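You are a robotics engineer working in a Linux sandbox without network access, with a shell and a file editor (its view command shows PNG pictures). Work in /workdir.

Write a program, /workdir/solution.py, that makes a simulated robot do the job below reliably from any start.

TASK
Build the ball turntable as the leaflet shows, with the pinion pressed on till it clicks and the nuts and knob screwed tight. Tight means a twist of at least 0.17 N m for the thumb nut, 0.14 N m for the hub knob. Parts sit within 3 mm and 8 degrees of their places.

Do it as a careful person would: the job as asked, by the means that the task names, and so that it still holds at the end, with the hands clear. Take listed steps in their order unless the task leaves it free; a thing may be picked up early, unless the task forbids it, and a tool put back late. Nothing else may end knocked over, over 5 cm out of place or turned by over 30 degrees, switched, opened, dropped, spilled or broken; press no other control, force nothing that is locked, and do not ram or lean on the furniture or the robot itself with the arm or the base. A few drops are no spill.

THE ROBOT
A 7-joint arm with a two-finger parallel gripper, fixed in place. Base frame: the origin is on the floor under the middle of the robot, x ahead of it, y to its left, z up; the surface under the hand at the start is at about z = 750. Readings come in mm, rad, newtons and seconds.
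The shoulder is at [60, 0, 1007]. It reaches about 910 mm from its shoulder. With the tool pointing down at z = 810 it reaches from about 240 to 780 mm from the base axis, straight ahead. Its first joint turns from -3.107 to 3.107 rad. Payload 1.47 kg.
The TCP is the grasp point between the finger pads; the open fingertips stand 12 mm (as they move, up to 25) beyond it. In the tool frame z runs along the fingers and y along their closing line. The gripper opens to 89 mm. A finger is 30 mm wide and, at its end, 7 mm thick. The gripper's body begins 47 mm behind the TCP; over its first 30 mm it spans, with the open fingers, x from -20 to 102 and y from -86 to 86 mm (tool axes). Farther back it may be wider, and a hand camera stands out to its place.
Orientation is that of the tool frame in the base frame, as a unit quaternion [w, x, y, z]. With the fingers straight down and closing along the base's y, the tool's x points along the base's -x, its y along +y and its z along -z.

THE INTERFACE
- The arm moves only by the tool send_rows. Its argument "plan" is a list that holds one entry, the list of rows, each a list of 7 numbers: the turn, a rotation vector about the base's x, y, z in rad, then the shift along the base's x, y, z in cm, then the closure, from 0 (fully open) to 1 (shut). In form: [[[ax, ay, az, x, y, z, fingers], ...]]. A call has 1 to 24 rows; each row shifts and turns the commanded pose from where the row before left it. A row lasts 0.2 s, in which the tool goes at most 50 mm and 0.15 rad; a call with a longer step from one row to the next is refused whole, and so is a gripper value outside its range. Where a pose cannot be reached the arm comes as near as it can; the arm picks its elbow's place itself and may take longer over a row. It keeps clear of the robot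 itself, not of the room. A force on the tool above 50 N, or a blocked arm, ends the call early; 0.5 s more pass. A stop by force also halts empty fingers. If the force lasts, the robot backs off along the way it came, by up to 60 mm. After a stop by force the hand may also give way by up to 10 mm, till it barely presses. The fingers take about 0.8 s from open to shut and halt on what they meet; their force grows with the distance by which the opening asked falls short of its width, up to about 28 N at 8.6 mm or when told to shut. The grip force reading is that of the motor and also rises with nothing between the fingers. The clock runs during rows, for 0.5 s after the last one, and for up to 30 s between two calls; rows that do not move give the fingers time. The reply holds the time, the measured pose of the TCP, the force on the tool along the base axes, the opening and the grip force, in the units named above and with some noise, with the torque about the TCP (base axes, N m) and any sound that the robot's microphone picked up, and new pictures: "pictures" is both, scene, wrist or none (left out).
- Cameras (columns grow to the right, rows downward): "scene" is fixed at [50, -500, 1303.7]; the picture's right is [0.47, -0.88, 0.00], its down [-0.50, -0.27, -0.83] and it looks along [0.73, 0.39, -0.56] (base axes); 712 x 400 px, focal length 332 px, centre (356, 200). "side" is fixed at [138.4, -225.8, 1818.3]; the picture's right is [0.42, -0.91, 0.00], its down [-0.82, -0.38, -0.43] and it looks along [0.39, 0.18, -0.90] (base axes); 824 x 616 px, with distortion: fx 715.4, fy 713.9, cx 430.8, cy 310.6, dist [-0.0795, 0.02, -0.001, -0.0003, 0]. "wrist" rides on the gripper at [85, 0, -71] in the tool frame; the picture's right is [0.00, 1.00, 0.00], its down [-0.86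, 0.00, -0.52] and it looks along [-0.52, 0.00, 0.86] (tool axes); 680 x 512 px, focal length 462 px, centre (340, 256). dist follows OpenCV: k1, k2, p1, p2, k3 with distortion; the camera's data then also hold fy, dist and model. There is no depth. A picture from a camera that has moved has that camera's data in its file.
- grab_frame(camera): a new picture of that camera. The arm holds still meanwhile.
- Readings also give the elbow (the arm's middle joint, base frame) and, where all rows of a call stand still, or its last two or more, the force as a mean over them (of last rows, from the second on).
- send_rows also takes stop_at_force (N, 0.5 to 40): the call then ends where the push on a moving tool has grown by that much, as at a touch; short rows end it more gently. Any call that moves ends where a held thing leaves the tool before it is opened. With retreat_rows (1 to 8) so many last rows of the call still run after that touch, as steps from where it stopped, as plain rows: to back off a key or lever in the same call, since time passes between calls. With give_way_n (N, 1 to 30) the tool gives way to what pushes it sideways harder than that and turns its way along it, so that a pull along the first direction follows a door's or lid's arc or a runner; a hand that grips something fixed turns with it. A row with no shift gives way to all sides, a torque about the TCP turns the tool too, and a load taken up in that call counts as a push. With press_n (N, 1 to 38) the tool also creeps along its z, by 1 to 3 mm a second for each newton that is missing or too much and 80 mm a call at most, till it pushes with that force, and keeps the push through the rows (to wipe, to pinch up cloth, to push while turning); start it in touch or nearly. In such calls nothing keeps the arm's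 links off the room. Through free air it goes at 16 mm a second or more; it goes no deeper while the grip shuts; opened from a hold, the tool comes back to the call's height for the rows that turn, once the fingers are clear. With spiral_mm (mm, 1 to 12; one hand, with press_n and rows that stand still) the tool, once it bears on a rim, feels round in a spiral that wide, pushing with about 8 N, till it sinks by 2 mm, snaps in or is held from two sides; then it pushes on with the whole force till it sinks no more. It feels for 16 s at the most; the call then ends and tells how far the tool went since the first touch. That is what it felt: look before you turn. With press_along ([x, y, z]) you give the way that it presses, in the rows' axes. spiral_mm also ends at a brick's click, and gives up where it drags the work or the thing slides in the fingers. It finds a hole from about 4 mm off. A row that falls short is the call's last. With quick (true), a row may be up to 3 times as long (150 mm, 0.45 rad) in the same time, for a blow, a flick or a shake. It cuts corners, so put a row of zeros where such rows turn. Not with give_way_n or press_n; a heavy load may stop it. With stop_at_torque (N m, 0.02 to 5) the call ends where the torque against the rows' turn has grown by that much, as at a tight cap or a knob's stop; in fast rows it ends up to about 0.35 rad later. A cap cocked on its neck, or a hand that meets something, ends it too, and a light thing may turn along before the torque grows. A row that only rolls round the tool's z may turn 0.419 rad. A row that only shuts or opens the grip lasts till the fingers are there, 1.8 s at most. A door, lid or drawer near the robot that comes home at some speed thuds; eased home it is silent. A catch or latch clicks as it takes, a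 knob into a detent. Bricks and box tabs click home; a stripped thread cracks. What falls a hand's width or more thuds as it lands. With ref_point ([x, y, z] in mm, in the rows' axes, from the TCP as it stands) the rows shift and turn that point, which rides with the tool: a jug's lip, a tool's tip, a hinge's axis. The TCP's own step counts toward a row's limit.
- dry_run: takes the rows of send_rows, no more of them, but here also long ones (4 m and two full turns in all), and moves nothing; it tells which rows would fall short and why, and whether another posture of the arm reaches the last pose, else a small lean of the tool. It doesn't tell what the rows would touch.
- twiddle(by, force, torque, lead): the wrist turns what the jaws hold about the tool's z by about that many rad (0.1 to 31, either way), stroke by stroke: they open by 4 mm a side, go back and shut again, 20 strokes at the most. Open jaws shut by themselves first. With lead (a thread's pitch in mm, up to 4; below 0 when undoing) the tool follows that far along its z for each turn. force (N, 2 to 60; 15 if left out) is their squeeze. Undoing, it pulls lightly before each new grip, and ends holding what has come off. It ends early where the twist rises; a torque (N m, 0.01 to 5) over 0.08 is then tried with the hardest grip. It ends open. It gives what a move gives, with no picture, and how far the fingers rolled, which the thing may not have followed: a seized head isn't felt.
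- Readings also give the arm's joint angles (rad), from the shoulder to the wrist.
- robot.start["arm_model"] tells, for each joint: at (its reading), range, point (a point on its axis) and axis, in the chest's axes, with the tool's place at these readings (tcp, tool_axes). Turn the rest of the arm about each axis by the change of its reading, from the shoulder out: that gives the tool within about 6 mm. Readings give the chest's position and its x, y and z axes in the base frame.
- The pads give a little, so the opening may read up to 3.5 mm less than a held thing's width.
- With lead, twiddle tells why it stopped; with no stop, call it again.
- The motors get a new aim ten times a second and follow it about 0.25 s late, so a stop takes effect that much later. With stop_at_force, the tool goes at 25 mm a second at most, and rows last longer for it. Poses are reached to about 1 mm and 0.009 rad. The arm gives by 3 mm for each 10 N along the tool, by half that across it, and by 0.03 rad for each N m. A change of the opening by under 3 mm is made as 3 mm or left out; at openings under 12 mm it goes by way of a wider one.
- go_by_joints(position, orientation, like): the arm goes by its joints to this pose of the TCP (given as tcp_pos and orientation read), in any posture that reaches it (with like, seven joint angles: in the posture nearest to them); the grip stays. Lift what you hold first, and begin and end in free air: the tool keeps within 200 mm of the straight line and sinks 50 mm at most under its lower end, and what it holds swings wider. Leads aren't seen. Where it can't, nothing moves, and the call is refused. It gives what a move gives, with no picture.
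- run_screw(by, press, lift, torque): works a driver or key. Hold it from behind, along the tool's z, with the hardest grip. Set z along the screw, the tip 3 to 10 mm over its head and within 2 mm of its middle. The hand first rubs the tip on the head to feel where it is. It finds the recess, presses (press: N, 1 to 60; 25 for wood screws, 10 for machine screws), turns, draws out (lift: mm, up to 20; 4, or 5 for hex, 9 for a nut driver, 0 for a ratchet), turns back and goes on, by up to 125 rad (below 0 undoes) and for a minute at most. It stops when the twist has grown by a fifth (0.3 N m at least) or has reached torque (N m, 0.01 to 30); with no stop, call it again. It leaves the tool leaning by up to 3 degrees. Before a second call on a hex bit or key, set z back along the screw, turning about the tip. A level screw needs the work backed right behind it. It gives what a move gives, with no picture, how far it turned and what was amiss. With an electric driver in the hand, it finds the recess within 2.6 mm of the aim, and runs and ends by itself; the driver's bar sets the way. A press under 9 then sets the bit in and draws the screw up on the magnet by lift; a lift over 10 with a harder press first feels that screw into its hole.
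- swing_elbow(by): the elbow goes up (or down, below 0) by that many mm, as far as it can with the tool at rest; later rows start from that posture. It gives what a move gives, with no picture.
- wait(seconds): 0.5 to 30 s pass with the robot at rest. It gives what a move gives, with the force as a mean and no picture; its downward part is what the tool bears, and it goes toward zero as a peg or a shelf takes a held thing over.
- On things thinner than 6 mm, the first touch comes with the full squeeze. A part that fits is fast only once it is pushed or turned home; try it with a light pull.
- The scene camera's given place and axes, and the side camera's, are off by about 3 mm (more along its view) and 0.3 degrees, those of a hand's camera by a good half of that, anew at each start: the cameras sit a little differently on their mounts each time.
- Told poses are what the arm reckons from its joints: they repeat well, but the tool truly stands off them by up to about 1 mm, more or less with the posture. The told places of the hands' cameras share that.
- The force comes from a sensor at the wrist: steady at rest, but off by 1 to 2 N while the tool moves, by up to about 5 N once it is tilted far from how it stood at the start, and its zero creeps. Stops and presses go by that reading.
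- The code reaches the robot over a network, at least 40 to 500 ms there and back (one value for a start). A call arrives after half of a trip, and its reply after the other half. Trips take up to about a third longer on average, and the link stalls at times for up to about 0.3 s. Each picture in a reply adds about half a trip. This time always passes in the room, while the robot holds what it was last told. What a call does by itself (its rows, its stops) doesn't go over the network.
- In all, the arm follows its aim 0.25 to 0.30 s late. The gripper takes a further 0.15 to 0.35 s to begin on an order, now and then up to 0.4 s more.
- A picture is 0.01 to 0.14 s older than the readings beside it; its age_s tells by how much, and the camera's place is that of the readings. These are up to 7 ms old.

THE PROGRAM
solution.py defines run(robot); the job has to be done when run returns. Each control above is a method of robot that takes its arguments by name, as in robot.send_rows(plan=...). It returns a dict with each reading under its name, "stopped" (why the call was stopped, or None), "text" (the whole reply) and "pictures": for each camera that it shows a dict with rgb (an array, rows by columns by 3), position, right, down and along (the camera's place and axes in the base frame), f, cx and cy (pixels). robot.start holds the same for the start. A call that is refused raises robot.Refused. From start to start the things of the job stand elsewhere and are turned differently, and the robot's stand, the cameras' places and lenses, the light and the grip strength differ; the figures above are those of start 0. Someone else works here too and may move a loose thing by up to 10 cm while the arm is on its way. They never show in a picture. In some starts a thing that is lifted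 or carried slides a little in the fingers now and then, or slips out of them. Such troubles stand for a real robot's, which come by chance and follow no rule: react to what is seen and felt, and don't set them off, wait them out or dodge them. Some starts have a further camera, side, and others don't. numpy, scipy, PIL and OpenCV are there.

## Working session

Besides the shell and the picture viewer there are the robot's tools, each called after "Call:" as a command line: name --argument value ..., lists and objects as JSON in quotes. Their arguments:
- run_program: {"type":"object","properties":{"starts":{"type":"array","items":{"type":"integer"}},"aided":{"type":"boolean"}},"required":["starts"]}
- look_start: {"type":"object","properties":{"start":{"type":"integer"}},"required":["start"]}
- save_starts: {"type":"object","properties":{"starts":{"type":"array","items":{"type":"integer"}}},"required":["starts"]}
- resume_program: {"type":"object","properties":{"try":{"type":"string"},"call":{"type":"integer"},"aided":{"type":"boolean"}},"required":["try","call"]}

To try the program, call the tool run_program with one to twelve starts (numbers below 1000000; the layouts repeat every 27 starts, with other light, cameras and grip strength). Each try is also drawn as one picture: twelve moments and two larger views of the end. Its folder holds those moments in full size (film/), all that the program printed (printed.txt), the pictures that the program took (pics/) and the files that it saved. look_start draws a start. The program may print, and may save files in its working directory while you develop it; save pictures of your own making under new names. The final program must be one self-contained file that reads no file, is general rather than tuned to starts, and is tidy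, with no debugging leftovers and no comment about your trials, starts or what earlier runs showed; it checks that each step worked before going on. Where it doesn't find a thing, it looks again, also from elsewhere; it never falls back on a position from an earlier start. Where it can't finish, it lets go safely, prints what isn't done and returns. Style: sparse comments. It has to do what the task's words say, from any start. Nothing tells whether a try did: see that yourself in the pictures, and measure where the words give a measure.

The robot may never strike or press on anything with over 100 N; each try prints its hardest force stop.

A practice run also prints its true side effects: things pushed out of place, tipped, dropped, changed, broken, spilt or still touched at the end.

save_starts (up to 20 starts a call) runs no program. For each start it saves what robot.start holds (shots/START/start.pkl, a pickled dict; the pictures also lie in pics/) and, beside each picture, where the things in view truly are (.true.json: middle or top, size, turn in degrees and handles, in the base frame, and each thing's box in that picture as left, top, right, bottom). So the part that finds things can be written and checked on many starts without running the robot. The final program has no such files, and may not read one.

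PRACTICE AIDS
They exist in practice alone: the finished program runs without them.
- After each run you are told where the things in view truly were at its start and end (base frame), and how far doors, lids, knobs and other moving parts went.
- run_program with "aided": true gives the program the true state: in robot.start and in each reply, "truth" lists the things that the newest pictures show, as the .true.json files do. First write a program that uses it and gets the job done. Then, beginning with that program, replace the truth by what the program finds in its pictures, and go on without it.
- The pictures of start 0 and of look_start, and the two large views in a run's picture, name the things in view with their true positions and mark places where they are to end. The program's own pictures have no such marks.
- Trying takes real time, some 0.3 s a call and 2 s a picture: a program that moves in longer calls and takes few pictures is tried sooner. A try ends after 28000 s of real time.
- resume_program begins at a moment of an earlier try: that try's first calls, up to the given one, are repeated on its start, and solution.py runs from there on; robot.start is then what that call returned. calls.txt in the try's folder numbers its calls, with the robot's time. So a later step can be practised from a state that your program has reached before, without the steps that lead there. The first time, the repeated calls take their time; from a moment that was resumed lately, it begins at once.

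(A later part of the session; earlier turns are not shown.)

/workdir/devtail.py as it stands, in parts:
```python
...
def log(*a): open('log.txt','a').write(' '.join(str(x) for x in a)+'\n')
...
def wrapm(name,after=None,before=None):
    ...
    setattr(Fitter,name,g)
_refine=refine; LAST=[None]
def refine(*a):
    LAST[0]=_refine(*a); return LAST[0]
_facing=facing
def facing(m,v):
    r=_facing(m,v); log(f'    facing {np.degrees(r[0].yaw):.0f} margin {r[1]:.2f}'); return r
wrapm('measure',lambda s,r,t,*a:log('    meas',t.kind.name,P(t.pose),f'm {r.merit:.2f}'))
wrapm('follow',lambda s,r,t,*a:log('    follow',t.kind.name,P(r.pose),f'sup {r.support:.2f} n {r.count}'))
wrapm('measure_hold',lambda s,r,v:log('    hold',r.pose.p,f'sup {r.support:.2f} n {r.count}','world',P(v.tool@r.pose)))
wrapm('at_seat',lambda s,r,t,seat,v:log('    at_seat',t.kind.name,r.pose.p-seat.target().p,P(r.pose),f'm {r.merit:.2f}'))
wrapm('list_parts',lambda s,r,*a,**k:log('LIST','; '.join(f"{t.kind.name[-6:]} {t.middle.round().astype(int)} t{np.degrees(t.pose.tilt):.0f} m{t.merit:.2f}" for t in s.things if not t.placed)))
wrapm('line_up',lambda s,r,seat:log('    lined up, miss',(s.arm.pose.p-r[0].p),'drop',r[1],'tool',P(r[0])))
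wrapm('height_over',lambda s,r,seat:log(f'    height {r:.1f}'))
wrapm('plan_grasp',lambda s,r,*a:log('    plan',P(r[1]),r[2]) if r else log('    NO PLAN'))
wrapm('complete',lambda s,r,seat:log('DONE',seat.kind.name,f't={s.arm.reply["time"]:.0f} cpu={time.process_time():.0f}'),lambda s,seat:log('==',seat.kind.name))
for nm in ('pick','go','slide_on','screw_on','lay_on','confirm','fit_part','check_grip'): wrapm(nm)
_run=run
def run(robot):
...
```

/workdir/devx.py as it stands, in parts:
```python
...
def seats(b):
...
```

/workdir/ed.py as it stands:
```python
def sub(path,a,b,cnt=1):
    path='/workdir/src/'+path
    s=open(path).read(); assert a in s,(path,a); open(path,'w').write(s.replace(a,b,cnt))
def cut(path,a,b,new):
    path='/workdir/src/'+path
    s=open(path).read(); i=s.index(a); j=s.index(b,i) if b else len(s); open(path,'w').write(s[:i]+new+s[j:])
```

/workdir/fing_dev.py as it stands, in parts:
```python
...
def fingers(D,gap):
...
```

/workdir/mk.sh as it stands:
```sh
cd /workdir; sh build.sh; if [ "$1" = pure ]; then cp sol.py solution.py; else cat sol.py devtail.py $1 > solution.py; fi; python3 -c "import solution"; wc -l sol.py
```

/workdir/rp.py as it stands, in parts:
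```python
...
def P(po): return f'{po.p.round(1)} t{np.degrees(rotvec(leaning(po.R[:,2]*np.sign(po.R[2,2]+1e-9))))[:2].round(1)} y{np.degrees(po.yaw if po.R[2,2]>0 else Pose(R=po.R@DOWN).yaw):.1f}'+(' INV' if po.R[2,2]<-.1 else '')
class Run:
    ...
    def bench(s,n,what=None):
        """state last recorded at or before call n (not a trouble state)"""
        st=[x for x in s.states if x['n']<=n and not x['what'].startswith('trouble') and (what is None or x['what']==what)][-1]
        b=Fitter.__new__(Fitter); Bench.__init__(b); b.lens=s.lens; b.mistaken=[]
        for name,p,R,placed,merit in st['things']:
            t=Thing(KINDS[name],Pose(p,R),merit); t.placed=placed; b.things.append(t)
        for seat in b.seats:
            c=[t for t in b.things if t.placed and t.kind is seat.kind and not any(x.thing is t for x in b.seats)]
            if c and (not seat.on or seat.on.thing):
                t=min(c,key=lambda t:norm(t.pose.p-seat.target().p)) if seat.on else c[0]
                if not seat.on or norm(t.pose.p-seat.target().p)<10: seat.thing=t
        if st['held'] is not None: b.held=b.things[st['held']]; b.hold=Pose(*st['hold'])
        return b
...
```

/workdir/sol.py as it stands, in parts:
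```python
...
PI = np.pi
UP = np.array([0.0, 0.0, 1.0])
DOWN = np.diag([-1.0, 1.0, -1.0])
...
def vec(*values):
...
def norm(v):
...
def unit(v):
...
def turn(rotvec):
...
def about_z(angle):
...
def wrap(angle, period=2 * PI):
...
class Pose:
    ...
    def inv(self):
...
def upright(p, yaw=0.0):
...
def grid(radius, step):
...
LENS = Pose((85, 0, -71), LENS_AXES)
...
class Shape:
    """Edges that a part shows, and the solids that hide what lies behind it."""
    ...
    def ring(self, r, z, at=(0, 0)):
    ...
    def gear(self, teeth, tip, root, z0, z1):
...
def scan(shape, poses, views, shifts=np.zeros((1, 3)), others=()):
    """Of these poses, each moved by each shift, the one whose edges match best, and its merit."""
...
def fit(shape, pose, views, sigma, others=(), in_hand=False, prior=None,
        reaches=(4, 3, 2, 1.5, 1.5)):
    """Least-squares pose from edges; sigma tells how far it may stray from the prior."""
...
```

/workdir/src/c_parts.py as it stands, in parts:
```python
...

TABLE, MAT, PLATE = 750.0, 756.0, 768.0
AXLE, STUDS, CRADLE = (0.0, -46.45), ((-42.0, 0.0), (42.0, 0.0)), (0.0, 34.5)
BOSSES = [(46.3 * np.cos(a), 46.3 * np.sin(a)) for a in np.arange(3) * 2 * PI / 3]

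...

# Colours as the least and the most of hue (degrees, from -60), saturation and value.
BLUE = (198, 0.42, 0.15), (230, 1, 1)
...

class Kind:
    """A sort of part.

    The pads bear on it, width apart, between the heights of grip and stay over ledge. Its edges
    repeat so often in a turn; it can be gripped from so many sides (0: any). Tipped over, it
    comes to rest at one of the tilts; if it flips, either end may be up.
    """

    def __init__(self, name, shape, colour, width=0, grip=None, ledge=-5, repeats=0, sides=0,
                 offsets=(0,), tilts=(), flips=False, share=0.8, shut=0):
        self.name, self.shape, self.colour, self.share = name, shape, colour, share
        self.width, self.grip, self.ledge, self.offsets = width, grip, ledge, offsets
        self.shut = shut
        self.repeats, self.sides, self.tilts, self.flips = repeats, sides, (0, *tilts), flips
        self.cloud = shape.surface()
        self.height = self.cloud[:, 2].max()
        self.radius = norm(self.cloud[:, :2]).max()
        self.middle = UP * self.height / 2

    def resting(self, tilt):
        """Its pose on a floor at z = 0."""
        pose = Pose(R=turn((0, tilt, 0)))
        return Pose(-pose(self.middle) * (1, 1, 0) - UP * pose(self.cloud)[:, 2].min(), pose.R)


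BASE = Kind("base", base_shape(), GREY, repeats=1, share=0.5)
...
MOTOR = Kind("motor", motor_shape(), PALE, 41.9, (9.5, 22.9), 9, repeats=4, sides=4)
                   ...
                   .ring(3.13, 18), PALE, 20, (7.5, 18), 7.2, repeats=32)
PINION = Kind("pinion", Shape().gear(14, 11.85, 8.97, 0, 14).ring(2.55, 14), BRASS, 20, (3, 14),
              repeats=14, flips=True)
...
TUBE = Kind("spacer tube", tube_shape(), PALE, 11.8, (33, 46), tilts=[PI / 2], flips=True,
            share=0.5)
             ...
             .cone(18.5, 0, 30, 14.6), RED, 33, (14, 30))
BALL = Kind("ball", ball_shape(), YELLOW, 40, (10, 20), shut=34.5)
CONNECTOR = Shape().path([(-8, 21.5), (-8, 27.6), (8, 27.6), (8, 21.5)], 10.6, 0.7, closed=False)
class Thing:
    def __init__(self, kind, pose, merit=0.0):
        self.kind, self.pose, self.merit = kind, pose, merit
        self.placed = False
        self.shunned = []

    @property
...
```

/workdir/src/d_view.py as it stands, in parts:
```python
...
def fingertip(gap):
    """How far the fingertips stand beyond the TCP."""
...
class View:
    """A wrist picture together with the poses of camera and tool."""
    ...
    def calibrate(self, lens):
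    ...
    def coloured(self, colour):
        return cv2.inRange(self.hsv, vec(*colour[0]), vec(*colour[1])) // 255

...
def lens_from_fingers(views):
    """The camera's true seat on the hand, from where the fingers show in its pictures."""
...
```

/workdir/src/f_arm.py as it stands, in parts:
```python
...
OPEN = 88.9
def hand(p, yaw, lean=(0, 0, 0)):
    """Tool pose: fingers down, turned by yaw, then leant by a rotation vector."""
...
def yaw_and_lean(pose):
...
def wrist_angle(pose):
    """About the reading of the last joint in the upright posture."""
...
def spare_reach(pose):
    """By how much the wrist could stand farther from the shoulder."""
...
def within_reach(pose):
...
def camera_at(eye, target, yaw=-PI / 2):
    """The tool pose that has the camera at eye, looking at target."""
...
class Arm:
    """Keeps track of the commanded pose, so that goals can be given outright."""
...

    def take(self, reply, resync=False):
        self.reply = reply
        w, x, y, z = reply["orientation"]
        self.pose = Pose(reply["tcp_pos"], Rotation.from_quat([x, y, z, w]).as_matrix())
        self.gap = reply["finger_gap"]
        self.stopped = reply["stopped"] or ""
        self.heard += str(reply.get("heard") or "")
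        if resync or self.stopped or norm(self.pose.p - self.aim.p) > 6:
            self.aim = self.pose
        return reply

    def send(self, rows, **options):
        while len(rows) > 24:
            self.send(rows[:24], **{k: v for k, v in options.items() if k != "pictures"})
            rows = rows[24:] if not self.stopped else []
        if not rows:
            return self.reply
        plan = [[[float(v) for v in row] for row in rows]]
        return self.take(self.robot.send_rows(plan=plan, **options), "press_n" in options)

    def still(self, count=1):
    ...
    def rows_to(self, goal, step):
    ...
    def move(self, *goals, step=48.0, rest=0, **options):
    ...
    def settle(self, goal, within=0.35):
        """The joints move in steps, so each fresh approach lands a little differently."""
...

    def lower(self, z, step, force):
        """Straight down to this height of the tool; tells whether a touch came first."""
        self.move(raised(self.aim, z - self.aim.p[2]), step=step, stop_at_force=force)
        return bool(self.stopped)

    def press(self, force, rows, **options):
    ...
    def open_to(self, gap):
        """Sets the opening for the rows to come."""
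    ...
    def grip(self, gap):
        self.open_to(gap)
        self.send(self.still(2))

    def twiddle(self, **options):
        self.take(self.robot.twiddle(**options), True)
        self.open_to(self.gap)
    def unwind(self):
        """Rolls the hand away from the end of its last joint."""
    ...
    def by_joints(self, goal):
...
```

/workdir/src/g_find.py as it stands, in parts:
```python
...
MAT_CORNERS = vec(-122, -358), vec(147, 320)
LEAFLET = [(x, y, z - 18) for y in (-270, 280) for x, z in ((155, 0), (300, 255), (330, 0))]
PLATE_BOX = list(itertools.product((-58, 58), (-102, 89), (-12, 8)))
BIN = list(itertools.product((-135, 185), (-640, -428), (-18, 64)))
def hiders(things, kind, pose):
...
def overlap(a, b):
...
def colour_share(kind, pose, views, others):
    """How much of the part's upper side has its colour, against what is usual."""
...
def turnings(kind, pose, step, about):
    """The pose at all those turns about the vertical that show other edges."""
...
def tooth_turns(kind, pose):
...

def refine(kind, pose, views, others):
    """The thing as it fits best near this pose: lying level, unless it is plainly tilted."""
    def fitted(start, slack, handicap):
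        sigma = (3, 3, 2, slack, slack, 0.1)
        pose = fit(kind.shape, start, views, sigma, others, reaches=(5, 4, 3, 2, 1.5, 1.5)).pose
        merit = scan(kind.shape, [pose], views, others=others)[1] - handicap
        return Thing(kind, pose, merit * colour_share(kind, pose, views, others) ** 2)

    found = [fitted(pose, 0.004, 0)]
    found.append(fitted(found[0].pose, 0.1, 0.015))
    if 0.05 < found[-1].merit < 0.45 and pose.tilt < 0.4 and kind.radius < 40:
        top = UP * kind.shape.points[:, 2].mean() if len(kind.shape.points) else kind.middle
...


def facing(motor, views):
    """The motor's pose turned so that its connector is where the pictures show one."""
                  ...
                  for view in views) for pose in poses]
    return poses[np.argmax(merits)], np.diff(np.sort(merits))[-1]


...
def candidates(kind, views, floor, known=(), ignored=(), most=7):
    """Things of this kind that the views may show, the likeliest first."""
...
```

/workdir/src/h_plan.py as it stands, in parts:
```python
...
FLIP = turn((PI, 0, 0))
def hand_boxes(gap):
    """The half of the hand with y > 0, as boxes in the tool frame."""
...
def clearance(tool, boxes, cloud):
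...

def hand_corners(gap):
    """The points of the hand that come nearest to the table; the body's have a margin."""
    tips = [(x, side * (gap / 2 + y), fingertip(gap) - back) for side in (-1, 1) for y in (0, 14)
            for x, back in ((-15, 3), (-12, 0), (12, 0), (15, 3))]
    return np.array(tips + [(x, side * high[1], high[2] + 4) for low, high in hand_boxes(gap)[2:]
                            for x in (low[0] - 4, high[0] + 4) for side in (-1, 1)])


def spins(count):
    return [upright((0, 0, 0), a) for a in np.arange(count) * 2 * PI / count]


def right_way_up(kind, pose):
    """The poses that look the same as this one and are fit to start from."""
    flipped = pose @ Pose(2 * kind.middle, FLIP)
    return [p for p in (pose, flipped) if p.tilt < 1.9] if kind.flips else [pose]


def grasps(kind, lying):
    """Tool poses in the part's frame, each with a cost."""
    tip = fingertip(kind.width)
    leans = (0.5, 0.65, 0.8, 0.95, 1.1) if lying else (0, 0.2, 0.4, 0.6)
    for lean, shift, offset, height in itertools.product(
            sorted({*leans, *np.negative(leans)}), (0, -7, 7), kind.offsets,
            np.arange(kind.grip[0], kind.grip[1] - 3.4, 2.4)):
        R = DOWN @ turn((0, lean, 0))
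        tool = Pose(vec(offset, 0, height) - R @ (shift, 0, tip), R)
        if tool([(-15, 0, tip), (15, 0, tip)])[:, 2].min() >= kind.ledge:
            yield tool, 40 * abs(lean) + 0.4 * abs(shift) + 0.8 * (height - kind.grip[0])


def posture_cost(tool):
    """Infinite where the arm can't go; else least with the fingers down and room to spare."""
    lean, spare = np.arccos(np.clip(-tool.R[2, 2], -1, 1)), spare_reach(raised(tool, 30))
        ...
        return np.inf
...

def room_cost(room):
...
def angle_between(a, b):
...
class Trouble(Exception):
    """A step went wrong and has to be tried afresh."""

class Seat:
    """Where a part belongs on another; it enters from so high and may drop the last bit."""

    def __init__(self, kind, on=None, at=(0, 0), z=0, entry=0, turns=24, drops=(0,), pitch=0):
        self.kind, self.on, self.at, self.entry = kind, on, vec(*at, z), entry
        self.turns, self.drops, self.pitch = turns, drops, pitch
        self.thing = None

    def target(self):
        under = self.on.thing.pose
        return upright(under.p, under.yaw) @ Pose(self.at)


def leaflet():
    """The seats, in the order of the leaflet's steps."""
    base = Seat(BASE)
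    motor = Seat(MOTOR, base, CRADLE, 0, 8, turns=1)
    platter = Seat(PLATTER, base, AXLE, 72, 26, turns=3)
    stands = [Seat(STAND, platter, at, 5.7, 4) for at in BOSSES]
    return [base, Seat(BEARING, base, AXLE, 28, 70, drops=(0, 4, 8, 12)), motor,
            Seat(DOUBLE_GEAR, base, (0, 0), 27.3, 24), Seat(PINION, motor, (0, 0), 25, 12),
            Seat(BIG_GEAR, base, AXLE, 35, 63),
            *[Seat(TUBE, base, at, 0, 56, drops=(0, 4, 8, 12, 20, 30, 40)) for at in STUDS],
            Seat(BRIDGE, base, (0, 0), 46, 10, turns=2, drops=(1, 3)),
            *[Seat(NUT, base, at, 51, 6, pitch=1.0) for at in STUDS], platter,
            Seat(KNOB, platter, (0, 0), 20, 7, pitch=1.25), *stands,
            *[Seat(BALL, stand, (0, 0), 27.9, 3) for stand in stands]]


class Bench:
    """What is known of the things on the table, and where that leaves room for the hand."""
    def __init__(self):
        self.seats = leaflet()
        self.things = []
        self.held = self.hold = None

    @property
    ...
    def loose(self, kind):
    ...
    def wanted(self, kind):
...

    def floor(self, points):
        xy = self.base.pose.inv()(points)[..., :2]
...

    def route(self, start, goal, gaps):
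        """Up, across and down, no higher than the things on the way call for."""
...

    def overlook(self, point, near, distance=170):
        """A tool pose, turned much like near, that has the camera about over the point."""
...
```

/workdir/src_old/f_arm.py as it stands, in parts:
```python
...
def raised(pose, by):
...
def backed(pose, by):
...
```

```bash
cd /workdir && cp -r src src_v1 && python3 - <<'E'
from ed import *
# ---- parts
cut('c_parts.py','# Colours as the least','class Kind:','''# Colours as ranges of hue (degrees, from -60), saturation and value. Brass glares from above.
BLUE = [((198, 0.42, 0.15), (230, 1, 1))]
ORANGE = [((15, 0.6, 0.2), (36, 1, 1))]
RED = [((-14, 0.5, 0.12), (14, 1, 1))]
SEAL = [((-20, 0.2, 0.2), (18, 1, 1))]
YELLOW = [((38, 0.5, 0.25), (62, 1, 1))]
BRASS = [((28, 0.27, 0.08), (72, 1, 1)), ((25, 0.03, 0.86), (130, 1, 1))]
BLACK = [((-60, 0, 0), (300, 0.25, 0.38))]
GREY = [((-60, 0, 0.2), (300, 0.2, 0.9))]
PALE = [((-60, 0, 0.3), (300, 0.3, 1))]


''')
sub('d_view.py','return cv2.inRange(self.hsv, vec(*colour[0]), vec(*colour[1])) // 255','return np.max([cv2.inRange(self.hsv, vec(*a), vec(*b)) for a, b in colour], axis=0) // 255')
sub('c_parts.py','''Shape().gear(14, 11.85, 8.97, 0, 14).ring(2.55, 14), BRASS, 20, (3, 14),''','''Shape().gear(14, 11.85, 8.97, 0, 12).ring(2.55, 12), BRASS, 20, (1.5, 12),''')
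sub('h_plan.py','Seat(PINION, motor, (0, 0), 25, 12)','Seat(PINION, motor, (0, 0), 27, 10.5)')
sub('c_parts.py','shut=34.5','shut=30')
sub('c_parts.py','''        self.placed = False
        self.shunned = []
''','''        self.placed = False
''')
# ---- refine
cut('g_find.py','def refine(','def facing(','''def judged(kind, pose, views, others):
    edges = scan(kind.shape, [pose], views, others=others)[1]
    return Thing(kind, pose, edges * colour_share(kind, pose, views, others) ** 2)


def refine(kind, pose, views, others):
    """The thing as it fits best near this pose: resting level, unless it is plainly tilted."""
    def fitted(start, slack, handicap):
        sigma = (3, 3, 2, slack, slack, 0.1)
        pose = fit(kind.shape, start, views, sigma, others, reaches=(5, 4, 3, 2, 1.5, 1.5)).pose
        thing = judged(kind, pose, views, others)
        thing.merit -= handicap
        return thing

    rest = min(kind.tilts + (PI,) * kind.flips, key=lambda tilt: abs(tilt - pose.tilt))
    top = UP * kind.shape.points[:, 2].mean() if rest == 0 and kind is not BALL else kind.middle
    level = pose.turned(turn(unit(np.cross(UP, pose.R[:, 2])) * (rest - pose.tilt)), top)
    found = [fitted(level, 0.004, 0)]
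    if kind is BALL or kind is TUBE and rest != PI / 2:
        return found[0]
    found.append(fitted(pose if abs(rest - pose.tilt) > 0.03 else found[0].pose, 0.1, 0.015))
    if 0.05 < found[-1].merit < 0.45 and rest == 0 and kind.radius < 40:
        poses = [p.turned(turn(tilt * about_z(a)[0]), top) for p in tooth_turns(kind, level)
                 for tilt in (0.2, 0.4) for a in np.arange(8) * PI / 4]
        tilted, _ = scan(kind.shape, poses, views[-1:], grid(4, 1), others)
        found.append(fitted(tilted, 0.1, 0.03))
    return max(found, key=lambda thing: thing.merit)


''')
sub('g_find.py','''    return poses[np.argmax(merits)], np.diff(np.sort(merits))[-1]''','''    return poses[np.argmax(merits)]''')
# ---- planning
cut('h_plan.py','def hand_corners(','def spins(','''def hand_corners(gap):
    """The points of the hand that come nearest to the table; the body's have a margin."""
    tips = [(x, side * (gap / 2 + y), fingertip(gap) - back) for side in (-1, 1) for y in (0, 7, 14)
            for x, back in ((-15, 3), (-12, 0), (0, 0), (12, 0), (15, 3))]
    return np.array(tips + [(x, side * high[1], high[2] + 4) for low, high in hand_boxes(gap)[2:]
                            for x in (low[0] - 4, high[0] + 4) for side in (-1, 1)])


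''')
cut('h_plan.py','def right_way_up(','def posture_cost(','''def right_way_up(kind, pose):
    """The poses that look the same as this one and are fit to start from."""
    flipped = pose @ Pose(2 * kind.middle, FLIP)
    return [p for p in (pose, flipped) if p.tilt < 2.2] if kind.flips else [pose]


def grasps(kind, tipping, inverted):
    """Tool poses in the part's frame, each with a cost; slanted if the part is to be tipped."""
    tip = fingertip(kind.width)
    end = Pose(UP * sum(kind.grip), FLIP) if inverted else Pose()
    leans = (0.5, 0.65, 0.8, 0.95, 1.1) if tipping else (0, 0.2, 0.4, 0.6)
    for lean, shift, offset, height in itertools.product(
            sorted({*leans, *np.negative(leans)}), (0, -7, 7), kind.offsets,
            np.arange(kind.grip[0], kind.grip[1] - 3.4, 2.4)):
        R = DOWN @ turn((0, lean, 0))
        tool = end @ Pose(vec(offset, 0, height) - R @ (shift, 0, tip), R)
        if tool([(-15, 0, tip), (15, 0, tip)])[:, 2].min() >= kind.ledge:
            yield tool, 40 * abs(lean) + 0.4 * abs(shift) + 0.8 * (height - kind.grip[0])


''')
cut('h_plan.py','class Seat:','def leaflet(','''class Seat:
    """Where a part belongs on another; it enters from so high and may drop the last bit."""

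    def __init__(self, kind, on=None, at=(0, 0), z=0, entry=0, turns=24, drops=(0,), pitch=0,
                 tilt=0):
        self.kind, self.on, self.at, self.entry = kind, on, vec(*at, z), entry
        self.turns, self.drops, self.pitch, self.tilt = turns, drops, pitch, tilt
        self.thing, self.tried = None, False

    def target(self):
        under = self.on.thing.pose if self.on else Pose()
        return upright(under.p, under.yaw) @ Pose(self.at)

    def ways(self, hold):
        """The poses, in the target's frame, in which a part so held may come to rest."""
        if not self.tilt:
            return spins(self.turns)
        roll = upright((0, 0, 0), np.arctan2(hold.R[1, 0], hold.R[1, 1]))
        return [spin @ self.kind.resting(self.tilt) @ roll @ side
                for spin in spins(self.turns) for side in spins(2)]

    def holds(self, thing):
        target = self.target()
        miss = thing.pose.p - target.p
        turned = wrap(thing.pose.yaw - target.yaw, 2 * PI / self.turns) if self.turns < 24 else 0
        return (norm(miss[:2]) < 2.5 and abs(miss[2]) < 2.9 and abs(turned) < 0.09
                and thing.pose.tilt < 0.09)


''')
sub('h_plan.py','''        self.things = []
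        self.held = self.hold = None
''','''        self.things, self.shunned = [], []
        self.held = self.hold = None
''')
cut('h_plan.py','    def floor(self','    def route(','''    def floor(self, points, margin=0.0):
        xy = self.base.pose.inv()(points)[..., :2]
        on = [np.all((xy + margin > low) & (xy - margin < high), axis=-1)
              for low, high in ((PLATE_BOX[0][:2], PLATE_BOX[-1][:2]), MAT_CORNERS)]
        return np.select(on, [PLATE, MAT], TABLE)

    def grounded(self, tool, corners):
        points = tool(corners)
        return (points[:, 2] - self.floor(points, 3)).min() < 1.2

''')
cut('h_plan.py','    def overlook(self','','''    def overlook(self, point, near, pitch=0.5, distance=170):
        """A tool pose, turned much like near, with the camera on the point; at 0.5 from above."""
        cloud, best = self.cloud(point)[::2], (np.inf, None)
        for spin, lean, extra in itertools.product(spins(12), (0.5, 0.25, 0), (0, 50, 100)):
            R = spin.R @ DOWN @ turn((0, lean, 0))
            tool = Pose(point - R @ LENS((0, -0.1 * distance, distance + extra)), R)
            cost = (posture_cost(tool) + 40 * abs(lean - pitch) + 0.06 * extra
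                    + 2 * angle_between(tool, near))
            if cost < best[0] and clearance(tool, hand_boxes(OPEN), cloud) > 15:
                best = (cost, tool)
        if not best[1]:
            raise Trouble("it is out of reach")
        return best[1]

    def placing(self, seat, hold, cloud):
        """The cheapest way to bring a part so held to its seat: cost, its pose there, drop."""
        kind, target, best = seat.kind, seat.target(), (np.inf, None, 0)
        boxes = hand_boxes(kind.width) + hand_boxes(kind.width + 7)[:3]
        corners = hand_corners(kind.width)
        for drop, way in itertools.product(seat.drops, seat.ways(hold)):
            tool = raised(target @ way, drop) @ hold.inv()
            cost = posture_cost(tool) + drop + 0.7 * abs(wrap(yaw_and_lean(tool)[0] + 2))
            if (cost < best[0] and spare_reach(raised(tool, seat.entry + 10 - drop)) > 0
                    and not self.grounded(tool, corners)):
                cost += room_cost(clearance(tool, boxes, cloud))
                best = min(best, (cost, way, drop), key=lambda option: option[0])
        return best

    def grasp_options(self, thing, seat, near):
        kind = thing.kind
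        shunned = [tool for tool in self.shunned if norm(tool.p - thing.middle) < 70]
        for pose in right_way_up(kind, thing.pose):
            lying, tipping = 0.7 < pose.tilt < 2.4, abs(pose.tilt - seat.tilt) > 0.7
            level = np.arctan2(pose.R[2, 1], pose.R[2, 0]) if lying else 0
            for index, (grasp, cost) in enumerate(grasps(kind, tipping, pose.tilt > 2.4)):
                if seat.pitch and grasp.R[2, 2] > -0.999:
                    continue
                for spin in spins(2 if lying else kind.sides or 24):
                    tool = pose @ upright((0, 0, 0), level) @ spin @ grasp
                    extra = posture_cost(tool) + 1.5 * angle_between(tool, near) + sum(
                        15 * max(0, 1 - angle_between(tool, other)) for other in shunned)
                    yield cost + extra, index, pose, tool

    def plan_grasp(self, thing, seat, near):
        """How to take the thing so that it can go to the seat: its pose, the tool's, the opening."""
        kind, best, placings = thing.kind, (np.inf,), {}
        cloud, around = (self.cloud(p, without=thing) for p in (thing.pose.p, seat.target().p))
        corners = np.vstack([hand_corners(kind.width), hand_corners(kind.width + 18)])
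        for cost, index, pose, tool in sorted(self.grasp_options(thing, seat, near),
                                              key=lambda option: option[0]):
            if cost >= best[0]:
                break
            if self.grounded(tool, corners):
                continue
            room, opening = min(
                (room_cost(clearance(tool, hand_boxes(gap) + hand_boxes(kind.width)[:2], cloud))
                 + extra, gap) for gap, extra in ((kind.width + 18, 0), (kind.width + 9, 3)))
            if cost + room < best[0]:
                key = index if seat.turns == 24 else id(tool)
                if key not in placings:
                    placings[key] = self.placing(seat, tool.inv() @ pose, around)[0]
                if cost + room + placings[key] < best[0]:
                    best = (cost + room + placings[key], pose, tool, opening)
        return best[1:]

    def spare_seat(self, thing, tilt=0):
        """A free place on the bare table to set a part down."""
        def merit(spot):
            room = norm((self.cloud(spot, without=thing) - spot)[:, :2]).min(initial=200)
            return min(room, thing.kind.radius + 90) - 0.02 * norm(spot - thing.pose.p)

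        spot = max((self.base.pose((x, y, 0)) for x in (-175, -205) for y in range(-200, 300, 30)),
                   key=merit)
        return Seat(thing.kind, None, spot[:2], TABLE, 5, drops=(0, 2, 5), tilt=tilt)

    def next_stops(self, thing, seat):
        """Where the thing can go from how it lies; it turns by a quarter at the most each time."""
        kind = thing.kind
        tilt = min(pose.tilt for pose in right_way_up(kind, thing.pose))
        if tilt > 2.4:
            return [self.spare_seat(thing, kind.tilts[1])]
        return [seat] * (tilt < 0.7 or kind is TUBE) + [self.spare_seat(thing)]
''')
E
cat > src/i_hand.py <<'E'


# -------------------------------------------------------------------- the job

class Fitter(Bench):
    def __init__(self, robot):
        super().__init__()
        self.arm = Arm(robot)
        self.lens = LENS
        self.doubts = []
        self.surveys = self.searches = 0

    # Looking

    def look(self, *goals):
        return View(self.arm.move(*goals, rest=2, pictures="wrist"), self.lens)

    def go(self, goal, gap=None):
        """Goes there over whatever is in the way and takes a picture."""
        arm, step = self.arm, 22 if self.held else 48
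        up, *rest = self.route(arm.aim, goal, [arm.gap] + [gap] * (gap is not None))
        rows = arm.rows_to(up, step)
        if gap is not None:
            arm.open_to(gap)
        rows += [row for pose in rest for row in arm.rows_to(pose, step)]
        view = View(arm.send(rows + arm.still(2), pictures="wrist"), self.lens) if rows else None
        self.check_grip()
        if arm.stopped or norm(arm.pose.p - goal.p) > 4 or angle_between(arm.pose, goal) > 0.05:
            raise Trouble("the arm didn't get there")
        return view

    def views_of(self, point):
        """A picture from over the point and then, if asked for, a slanting one from elsewhere."""
        yield self.go(self.overlook(point, self.arm.aim), OPEN)
        yield self.go(self.overlook(point, Pose(R=about_z(2)) @ self.arm.aim, 0), OPEN)

    def survey(self):
        """Pictures of the whole table, each time from other places."""
        arm, (dx, dy) = self.arm, ((0, 0), (-60, 50), (40, -50))[self.surveys % 3]
        poses = [camera_at(vec(520 + dx, 0.65 * y + 60 + dy, 1180), (550, y, TABLE))
                 for y in (420, 210, 0, -210, -400)]
        self.surveys += 1
        if self.base:
            return [self.go(pose, OPEN) for pose in poses[::1 if arm.aim.p[1] > 0 else -1]]
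        arm.grip(OPEN)
        arm.by_joints(poses[0])
        views = [self.look(pose) for pose in poses]
        self.lens = lens_from_fingers(views)
        for view in views:
            view.calibrate(self.lens)
        return views

    def find_base(self):
        views = self.survey()
        for base in candidates(BASE, views, lambda p: PLATE, most=4)[:3]:
            view = self.look(hand(base.pose.p + 200 * UP, -PI / 2),
                             hand(base.pose.p + (0, 20, 140), -PI / 2))
            pose, _ = scan(BASE.shape, [base.pose], [view], grid(5, 0.7))
            found = fit(BASE.shape, pose, [view], (3, 3, 2, 0.003, 0.003, 0.02))
            if found.support > 0.6:
                base.pose, base.placed = found.pose, True
                self.things, self.seats[0].thing = [base], base
                return self.list_parts(views)
        raise Trouble("it is nowhere to be seen")

    def list_parts(self, views, on_base=False):
        """Takes the likeliest things in the views for the parts that are still to go on."""
        placed = [t for t in self.things if t.placed]
        ignored = [self.base.pose(hull) for hull in [LEAFLET, BIN] + [PLATE_BOX] * (not on_base)]
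        found = [t for t in self.things if not t.placed]
        for thing in found:
            thing.merit = min(thing.merit, 0.35)
        for kind in {seat.kind: 0 for seat in self.seats if not seat.thing}:
            for thing in candidates(kind, views, self.floor, placed, ignored):
                if thing.merit > 0.13:
                    thing.merit *= 0.5 ** sum(k is kind and norm(p - thing.middle) < 12
                                              for k, p in self.doubts)
                    found.append(thing)
        self.things = placed
        for thing in sorted(found, key=lambda t: -t.merit):
            if (len(self.loose(thing.kind)) < self.wanted(thing.kind)
                    and not any(overlap(thing, other) for other in self.things[1:])):
                self.things.append(thing)

    def close_survey(self):
        views = []
        for k, (y, x) in enumerate(itertools.product((-330, -170, -10, 150, 310), (-170, 80))):
            point = self.base.pose((x, y, 0))
            try:
                views.append(self.go(self.overlook(point, hand(point, 2.0 * k), 0.5, 290), OPEN))
            except Trouble:
                continue
        return views

    def choose(self, kind):
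        """The likeliest loose part of this kind; if one is missing, it is looked for first."""
        if len(self.loose(kind)) < self.wanted(kind):
            self.searches += 1
            self.list_parts(self.survey())
            if self.searches % 3 == 0 or not self.loose(kind):
                self.list_parts(self.close_survey(), on_base=True)
        if not self.loose(kind):
            raise Trouble("it is nowhere to be seen")
        return max(self.loose(kind), key=lambda thing: thing.merit)

    def hiding(self, thing, view):
        held = [(self.held.kind.shape, view.tool @ self.hold)] if self.held else []
        return hiders(self.others(thing), thing.kind, thing.pose) + held

    def measure(self, thing, views, radius):
        """Brings a loose thing's pose up to date; tells whether the last view still shows it."""
        kind, others = thing.kind, self.hiding(thing, views[-1])
        pose, _ = scan(kind.shape, tooth_turns(kind, thing.pose), views[-1:], grid(radius, 0.7),
                       others)
        found = refine(kind, pose, views, others)
        if min(found.merit, scan(kind.shape, [found.pose], views[-1:], others=others)[1]) < 0.2:
            return False
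        thing.pose = facing(found.pose, views) if kind is MOTOR else found.pose
        return True

    def follow(self, thing, view):
        """Fits a thing that hardly moves to a new picture, which has its own small errors."""
        found = fit(thing.kind.shape, thing.pose, [view], (0.8, 0.8, 0.4, 0.002, 0.002,
                    0.002 if thing is self.base else 0.02), self.hiding(thing, view))
        if found.count > 40 and found.support > 0.4:
            thing.pose = found.pose
        return found

    def measure_hold(self, view):
        """Where the part is in the hand; it may have slid between the fingers."""
        shape, tool = self.held.kind.shape, view.tool
        down = unit(-UP + tool.R[:, 1] * tool.R[2, 1])
        slid, _ = scan(shape, [tool @ self.hold], [view], np.arange(-6, 14, 0.4)[:, None] * down)
        prior = tool.inv() @ slid if norm(tool(self.hold.p) - slid.p) > 1.5 else self.hold
        found = fit(shape, prior, [view], (1, 0.3, 0.6, 0.005, 0.02, 0.05), in_hand=True)
        if found.support > 0.35:
            self.hold = found.pose
        return found

    def at_seat(self, seat, views):
        """The part as the views show it at its seat, or hung up above it."""
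        kind, target = seat.kind, seat.target()
        others = hiders([t for t in self.things if t.placed], kind, target)
        shifts = np.vstack([grid(1, 1) + z * UP for z in np.arange(-1, seat.entry + 6)])
        pose, _ = scan(kind.shape, turnings(kind, target, 1.2, UP), views, shifts, others)
        thing = refine(kind, pose, views, others)
        if kind is MOTOR:
            thing.pose = facing(thing.pose, views)
        return thing

    def find_at(self, seat, *earlier):
        """Looks whether a part is at the seat, and notes it."""
        middle = seat.target()(seat.kind.middle)
        for view in self.views_of(middle):
            thing = self.at_seat(seat, [*earlier, view])
            if thing.merit > 0.3:
                break
            thing, earlier = None, ()
        self.things = [t for t in self.things if t.placed or norm((t.middle - middle)[:2]) > 8]
        self.things += [thing] * bool(thing)
        return thing

    # Handling

    def check_grip(self):
        arm = self.arm
        if self.held and "left the tool" in arm.stopped:
            arm.send(arm.still(4))
        if self.held and arm.gap < self.held.kind.shut + 1.5:
            self.things.remove(self.held)
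            self.held = None
            raise Trouble("it slipped out of the fingers")

    def approach(self, thing, seat):
        """Measures the thing and brings the hand before it; gives its next stop and the grasp."""
        arm = self.arm
        view = next((v for v in self.views_of(thing.middle) if self.measure(thing, [v], 12)), None)
        for _ in range(4):
            if not view:
                break
            plans = ((stop, self.plan_grasp(thing, stop, arm.aim))
                     for stop in self.next_stops(thing, seat))
            stop, plan = next((option for option in plans if option[1]), (None, None))
            if not plan:
                raise Trouble("there is no way to take it")
            thing.pose, tool, opening = plan
            depth = fingertip(opening) - tool.inv()(thing.pose(thing.kind.cloud))[:, 2].min()
            ready = backed(tool, depth + 12)
            if norm(ready.p - arm.aim.p) < 12 and angle_between(ready, arm.aim) < 0.2:
                arm.open_to(opening)
                arm.move(ready)
                return stop, tool
            if not self.measure(thing, [view, self.go(ready, opening)], 4):
                break
        raise Trouble("it isn't where it was seen")

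    def take(self, thing, tool):
        arm, kind, ready, opening = self.arm, thing.kind, self.arm.aim, self.arm.gap
        self.shunned.append(tool)
        arm.move(backed(tool, 10), tool, step=10, stop_at_force=6)
        why = "the hand met something"
        if not arm.stopped:
            arm.grip(kind.shut)
            why = "the fingers missed it"
            if (kind.shut + 1.5 if kind.shut else kind.width - 4) < arm.gap < kind.width + 4:
                planned, reached = tool.inv() @ thing.pose, arm.pose.inv() @ thing.pose
                self.hold = Pose((reached.p[0], planned.p[1], reached.p[2]), planned.R)
                arm.move(raised(arm.aim, 10), step=5, stop_at_force=15)
                why = "it is stuck"
                if "force" not in arm.stopped:
                    self.held = thing
                    view = self.look(raised(arm.aim, 15))
                    self.check_grip()
                    return self.measure_hold(view)
            arm.grip(opening)
        arm.move(ready, step=10)
        raise Trouble(why)

    def pick(self, thing, seat):
        """Takes the thing; gives the seat, or the stop on the way there, that it is held for."""
        try:
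            stop, tool = self.approach(thing, seat)
            self.take(thing, tool)
            return stop
        except Trouble:
            if thing in self.things:
                self.things.remove(thing)
                self.doubts.append((thing.kind, thing.middle))
            raise

    def line_up(self, seat):
        """Brings the part just over its seat; gives its height there and the drop."""
        _, way, drop = self.placing(seat, self.hold, self.cloud(seat.target().p))
        if not way:
            raise Trouble("there is no room for the hand")
        view = self.go(raised(seat.target() @ way, seat.entry + 10) @ self.hold.inv())
        self.measure_hold(view)
        if seat.on:
            self.follow(seat.on.thing, view)
        tool = seat.target() @ way @ self.hold.inv()
        self.arm.settle(raised(tool, seat.entry + 2.5), 0.35 if seat.on else 2)
        self.check_grip()
        return self.arm.pose.p[2] - tool.p[2], drop

    def height_over(self, seat):
        view = self.look()
        self.check_grip()
        self.measure_hold(view)
        return (view.tool(self.hold.p) - seat.target().p)[2]

    def let_go(self):
        thing, self.held = self.held, None
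        thing.pose = self.arm.pose @ self.hold
        self.arm.grip(thing.kind.width + 9)

    def back_off(self):
        self.arm.move(backed(self.arm.aim, 12), step=4)
        view = self.look(within_reach(backed(self.arm.aim, 28)))
        self.arm.unwind()
        return view

    def slide_on(self, seat):
        arm = self.arm
        for _ in range(3):
            height, drop = self.line_up(seat)
            for _ in range(2):
                touched = arm.lower(height - drop + 1, 3, 5)
                height = self.height_over(seat)
                if touched and height > drop + 1.5:
                    arm.press(8, 6, spiral_mm=3)
                    height = self.height_over(seat)
                if height < drop + 1.5:
                    break
            if height < max(drop + 2.5, seat.entry - 15):
                return self.let_go()
            arm.move(raised(arm.aim, seat.entry + 6 - height), step=5)
        raise Trouble("it doesn't go on")

    def lay_on(self, seat):
        height, drop = self.line_up(seat)
        self.arm.lower(height - drop + 1, 1.5, 3)
        self.check_grip()
        self.let_go()

    def start_thread(self, seat):
        height, _ = self.line_up(seat)
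        if not self.arm.lower(height + 1, 1, 4) or self.height_over(seat) > seat.entry + 2.5:
            raise Trouble("it doesn't meet its thread")
        self.held.pose, self.held = self.arm.pose @ self.hold, None
        self.arm.twiddle(by=6, lead=seat.pitch, force=20, torque=TIGHT)

    def free_yaw(self, thing, point, gap):
        """The hand straight down at the point, turned so that it has the most room."""
        cloud = self.cloud(point, without=thing)
        return min((hand(point, yaw) for yaw in np.arange(12) * PI / 6), key=lambda tool: (
            posture_cost(tool) + room_cost(clearance(tool, hand_boxes(gap), cloud))
            + 3 * max(abs(wrist_angle(tool)) - 1, 0) + angle_between(tool, self.arm.aim)))

    def tighten(self, thing, seat):
        """Turns the part down, with the pads over its whole rim, till the twist is reached."""
        arm, kind = self.arm, thing.kind
        for _ in range(5):
            z = max(thing.pose.p[2], seat.target().p[2]) + kind.grip[0] + fingertip(kind.width)
            tool = self.free_yaw(thing, vec(*thing.pose.p[:2], z), kind.width + 12)
            self.go(raised(tool, kind.height + 8), kind.width + 12)
            arm.move(tool, step=5, stop_at_force=5)
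            if arm.pose.p[2] > z + 3:
                break
            arm.twiddle(by=31, lead=seat.pitch, force=20, torque=TIGHT)
            if "torque asked for" in arm.stopped:
                return
            found = self.at_seat(seat, [self.look()])
            if found.merit > 0.3:
                thing.pose = found.pose
        self.back_off()
        raise Trouble("it doesn't get tight")

    def press_home(self, thing):
        """Pushes on the part's top with shut fingers till it clicks."""
        arm, top = self.arm, thing.pose.p + UP * (thing.kind.height + fingertip(0))
        tool = self.free_yaw(thing, top - 2 * UP, 0)
        for force in (22, 30, 38):
            if "snap" in arm.heard:
                return
            self.go(raised(tool, 18), 0)
            arm.settle(raised(tool, 8), 0.8)
            if arm.lower(11, 1, 4):
                arm.press(force, 12)
            arm.move(raised(tool, 18), step=5)
        if "snap" not in arm.heard:
            print("No click was heard from the pinion, though it was pressed hard.")

    def bring(self, thing, seat):
        for _ in range(4):
            stop = self.pick(thing, seat)
            if stop is seat:
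                seat.tried, self.arm.heard = True, ""
                place = self.lay_on if seat.kind is BALL else self.slide_on
                return self.start_thread(seat) if seat.pitch else place(seat)
            self.lay_on(stop)
            self.back_off()
        raise Trouble("it can't be taken the right way up")

    def fit_part(self, seat):
        thing = self.find_at(seat) if seat.tried else None
        if not thing or not (seat.pitch or seat.holds(thing)):
            self.bring(thing or self.choose(seat.kind), seat)
            thing = self.find_at(seat, self.back_off())
        if thing and seat.pitch:
            self.tighten(thing, seat)
            thing = self.find_at(seat, self.back_off())
        if not thing or not seat.holds(thing):
            raise Trouble("it doesn't sit right")
        if seat.kind is PINION:
            self.press_home(thing)
        thing.placed, seat.thing = True, thing

    def complete(self, seat):
        """Fills the seat; on a second call, checks that it still is filled."""
        if seat.thing:
            seat.thing.placed, seat.thing = False, None
        self.searches, self.shunned = 0, []
        for _ in range(12):
            try:
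                return self.find_base() if seat.kind is BASE else self.fit_part(seat)
            except Trouble as trouble:
                why = f"{seat.kind.name}: {trouble}"
                print(why)
                self.free_hand()
        raise Trouble(why)

    def free_hand(self):
        try:
            if self.held:
                self.lay_on(self.spare_seat(self.held))
                self.back_off()
        except Trouble:
            if self.held:
                self.arm.lower(self.arm.pose.p[2] - TABLE, 5, 4)
                self.let_go()
                self.back_off()


def run(robot):
    fitter = Fitter(robot)
    try:
        for seat in fitter.seats + [s for s in fitter.seats if s.kind is BALL]:
            fitter.complete(seat)
        print("The turntable is built.")
    except (Trouble, robot.Refused) as why:
        fitter.free_hand()
        left = ", ".join(seat.kind.name for seat in fitter.seats if not seat.thing)
        print(f"Stopped at {why}. Not done: {left}.")
    fitter.arm.move(within_reach(raised(fitter.arm.aim, max(1030 - fitter.arm.aim.p[2], 0))))
E
python3 - <<'E'
from ed import *
sub('f_arm.py','''    def lower(self, z, step, force):
        """Straight down to this height of the tool; tells whether a touch came first."""
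        self.move(raised(self.aim, z - self.aim.p[2]), step=step, stop_at_force=force)
''','''    def lower(self, by, step, force):
        """Straight down; tells whether a touch came first."""
        goal = raised(self.aim, self.pose.p[2] - by - self.aim.p[2])
        self.move(goal, step=step, stop_at_force=force)
''')
sub('f_arm.py','''        self.open_to(gap)
        self.send(self.still(2))
''','''        self.open_to(gap)
        self.send(self.still(2))
        if self.stopped:
            self.send(self.still(3))
''')
sub('f_arm.py','''    def send(self, rows, **options):
        while len(rows) > 24:
            self.send(rows[:24], **{k: v for k, v in options.items() if k != "pictures"})
            rows = rows[24:] if not self.stopped else []
        if not rows:
            return self.reply
        plan = [[[float(v) for v in row] for row in rows]]
        return self.take(self.robot.send_rows(plan=plan, **options), "press_n" in options)
''','''    def send(self, rows, pictures="none", **options):
        for k in range(0, len(rows), 24):
            plan = [[[float(v) for v in row] for row in rows[k:k + 24]]]
            last = k + 24 >= len(rows)
            reply = self.robot.send_rows(plan=plan, pictures=pictures if last else "none", **options)
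            self.take(reply, "press_n" in options, last)
            if self.stopped:
                break
        return self.reply
''')
sub('f_arm.py','''    def take(self, reply, resync=False):''','''    def take(self, reply, resync=False, arrived=True):''')
sub('f_arm.py','''if resync or self.stopped or norm(self.pose.p - self.aim.p) > 6:''','''if resync or self.stopped or arrived and norm(self.pose.p - self.aim.p) > 6:''')
sub('f_arm.py','''            self.aim = self.pose
        return reply
''','''            self.aim = self.pose
''')
sub('i_hand.py','''        view = View(arm.send(rows + arm.still(2), pictures="wrist"), self.lens) if rows else None
        self.check_grip()
        if arm.stopped or norm(arm.pose.p - goal.p) > 4 or angle_between(arm.pose, goal) > 0.05:
            raise Trouble("the arm didn't get there")
        return view
''','''        reply = arm.send(rows + arm.still(2), pictures="wrist")
        self.check_grip()
        if reply["stopped"] or norm(arm.pose.p - goal.p) > 4 or angle_between(arm.pose, goal) > 0.05:
            raise Trouble("the arm didn't get there")
        return View(reply, self.lens)
''')
sub('c_parts.py','TABLE, MAT, PLATE = 750.0, 756.0, 768.0\n','TABLE, MAT, PLATE = 750.0, 756.0, 768.0\nTIGHT = 0.25  # N m, with a margin over what nuts and knob need\n')
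E
grep -n "pictures" runs/015_start0/calls.txt | head -3; sed -n 1,6p runs/015_start0/calls.txt | cut -c1-200
```

```text
1 1.1 s send_rows
2 3.0 s go_by_joints
3 4.3 s send_rows
4 6.3 s send_rows
5 8.3 s send_rows
6 10.4 s send_rows
```

```bash
cd /workdir && python3 - <<'E'
from ed import *
sub('f_arm.py','''    def send(self, rows, pictures="none", **options):
        for k in range(0, len(rows), 24):
            plan = [[[float(v) for v in row] for row in rows[k:k + 24]]]
            last = k + 24 >= len(rows)
            reply = self.robot.send_rows(plan=plan, pictures=pictures if last else "none", **options)
            self.take(reply, "press_n" in options, last)
''','''    def send(self, rows, picture=False, **options):
        for k in range(0, len(rows), 24):
            plan = [[[float(v) for v in row] for row in rows[k:k + 24]]]
            last = k + 24 >= len(rows)
            if picture and last:
                options["pictures"] = "wrist"
            self.take(self.robot.send_rows(plan=plan, **options), "press_n" in options, last)
''')
sub('i_hand.py','rest=2, pictures="wrist"','rest=2, picture=True')
sub('i_hand.py','arm.still(2), pictures="wrist"','arm.still(2), picture=True')
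s=open('devtail.py').read()
i=s.index('_refine=refine'); j=s.index('_run=run')
s=s[:i]+'''_refine=refine; LAST=[None]
def refine(*a):
    LAST[0]=_refine(*a); return LAST[0]
wrapm('measure',lambda s,r,t,*a:log('    meas' if r else '    MISS',t.kind.name,P(LAST[0].pose if not r else t.pose),f'm {LAST[0].merit:.2f}'))
wrapm('follow',lambda s,r,t,*a:log('    follow',t.kind.name,P(r.pose),f'sup {r.support:.2f} n {r.count}'))
wrapm('measure_hold',lambda s,r,v:log('    hold',r.pose.p,f'sup {r.support:.2f} n {r.count}','world',P(v.tool@r.pose)))
wrapm('at_seat',lambda s,r,seat,v:log('    at_seat',r.kind.name,r.pose.p-seat.target().p,P(r.pose),f'm {r.merit:.2f}'))
wrapm('list_parts',lambda s,r,*a,**k:log('LIST','; '.join(f"{t.kind.name[-6:]} {t.middle.round().astype(int)} t{np.degrees(t.pose.tilt):.0f} m{t.merit:.2f}" for t in s.things if not t.placed)))
wrapm('line_up',lambda s,r,seat:log(f'    lined up, height {r[0]:.1f} drop',r[1],'tool',P(s.arm.pose)))
wrapm('height_over',lambda s,r,seat:log(f'    height {r:.1f}'))
wrapm('plan_grasp',lambda s,r,t,seat,*a:log('    plan',P(r[1]),r[2],'' if seat.on else f'spare {seat.at} {seat.tilt:.2f}') if r else log('    NO PLAN'))
wrapm('complete',lambda s,r,seat:log('DONE',seat.kind.name,f't={s.arm.reply["time"]:.0f} cpu={time.process_time():.0f}'),lambda s,seat:log('==',seat.kind.name))
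for nm in ('approach','take','pick','go','slide_on','start_thread','tighten','lay_on','find_at','choose','bring','fit_part','check_grip'): wrapm(nm)
'''+s[j:]
open('devtail.py','w').write(s)
E
sed -i 's/b.mistaken=\[\]/b.doubts=[]/' rp.py; sh mk.sh; python3 t1.py
cat > t2.py <<'E'
from rp import *
import time
# empty-seat false positives and true positives of at_seat
import re
for s in (0,25,21):
    r=Run('015',s); out=[]
    for st in r.states:
        if st['what']!='confirm': continue
        n=st['n']; b=r.bench(n,'confirm'); v=r.view(n)
        for t in b.things:
            if t.kind is PINION: t.pose=raised(t.pose,2)
        todo=[x for x in b.seats if not x.thing]
        cur=todo[0]; t0=time.time(); th=b.at_seat(cur,[v]); dt=time.time()-t0
        o=f'{cur.kind.name[-6:]} {th.merit:.2f}{"" if cur.holds(th) else " NOT "+str((th.pose.p-cur.target().p).round(1))} ({dt:.0f}s)'
        th.placed=True; cur.thing=th; b.things=[t for t in b.things if t.placed]+[th]
        if len(todo)>1: o+=f' next {b.at_seat(todo[1],[v]).merit:.2f}'
        out.append(o)
    print(s,' | '.join(out))
E
python3 t2.py
```

```text
1516 sol.py
8 [681.6 229.3 756.3] t[-0. -0.] y-0.0 scan 0.75 [681.9 229.1 756.8] t[ 0. -0.] y-0.0 0.7301195500071989 0.9770114942528736 [54.3   0.18  1.  ]
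23 [686.7 183.1 755.6] t[ 0. -0.] y-0.0 scan 0.72 [687.  183.6 757.7] t[-0. -0.] y-0.1 0.7372744933060313 0.9913793103448276 [71.91  0.15  0.98]
9 [403.5 127.3 747.5] t[0. 0.] y7.3 scan 0.74 [403.4 127.2 748.2] t[0. 0.] y7.2 0.610134951457004 0.9090909090909091 [50.56  0.31  1.  ]
54 [468.8 203.3 753.5] t[-5.7 -4.3] y30.6 scan 0.73 [467.1 203.8 754.9] t[-3.  -3.2] y30.0 0.6173031911910847 0.9090909090909091 [65.9   0.15  0.93]
10 [700.1 290.9 759.2] t[ 14.  -18.6] y-0.6 scan 0.41 [684.9 279.9 755.7] t[0. 0.] y-0.6 0.7403974410847531 1.0 [50.74  0.06  0.73]
14 [704.4 384.  759.8] t[  5.4 -24.3] y1.1 scan 0.39 [685.1 379.7 755.8] t[0. 0.] y1.1 0.7400014425017825 1.0 [139.34   0.05   0.67]
0 earing 0.80 (0s) next 0.11 | motor 0.67 (0s) next 0.03 | e gear 0.49 NOT [ 1.  -0.4  0.2] (0s) next 0.00 | pinion 0.44 NOT [-1.7  1.8  2.6] (0s) next 0.00 | g gear 0.68 (0s) next 0.07 | r tube 0.75 (0s) next 0.00 | r tube 0.78 (0s) next 0.00 | bridge 0.44 (1s) next 0.00 | mb nut 0.67 (0s) next 0.00 | mb nut 0.72 (0s) next 0.00 | latter 0.52 (1s) next 0.00 | knob 0.42 (0s) next 0.00 |  stand 0.71 (0s) next 0.00 |  stand 0.70 (0s) next 0.00 |  stand 0.71 (0s) next 0.00 | ball 0.76 (0s) next 0.00 | ball 0.72 (0s) next 0.00 | ball 0.76 (0s)
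25 earing 0.80 (0s) next 0.11 | motor 0.69 (0s) next 0.02 | e gear 0.70 (0s) next 0.00 | pinion 0.62 (0s) next 0.00 | g gear 0.70 (0s) next 0.08 | r tube 0.77 (0s) next 0.00 | r tube 0.77 (0s) next 0.00 | bridge 0.40 (1s) next 0.00 | mb nut 0.71 (0s) next 0.00 | mb nut 0.70 (0s) next 0.00 | latter 0.52 (1s) next 0.00 | knob 0.43 (0s) next 0.00 |  stand 0.71 (0s) next 0.00 |  stand 0.71 (0s) next 0.00 |  stand 0.72 (0s) next 0.00 | ball 0.75 (0s) next 0.00 | ball 0.78 (0s) next 0.00 | ball 0.77 (0s)
21 earing 0.81 (0s) next 0.13 | motor 0.67 (0s) next 0.03 | e gear 0.68 (0s) next 0.00 | pinion 0.54 (0s) next 0.00 | g gear 0.70 (0s) next 0.07 | r tube 0.76 (0s) next 0.00 | r tube 0.76 (0s) next 0.00 | bridge 0.51 (1s) next 0.00 | mb nut 0.69 (0s) next 0.00 | mb nut 0.55 (0s) next 0.00 | latter 0.55 (1s) next 0.00 | knob 0.43 (0s) next 0.00 |  stand 0.71 (0s) next 0.00 |  stand 0.71 (0s) next 0.00 |  stand 0.73 (0s) next 0.00 | ball 0.73 (0s) next 0.00
```

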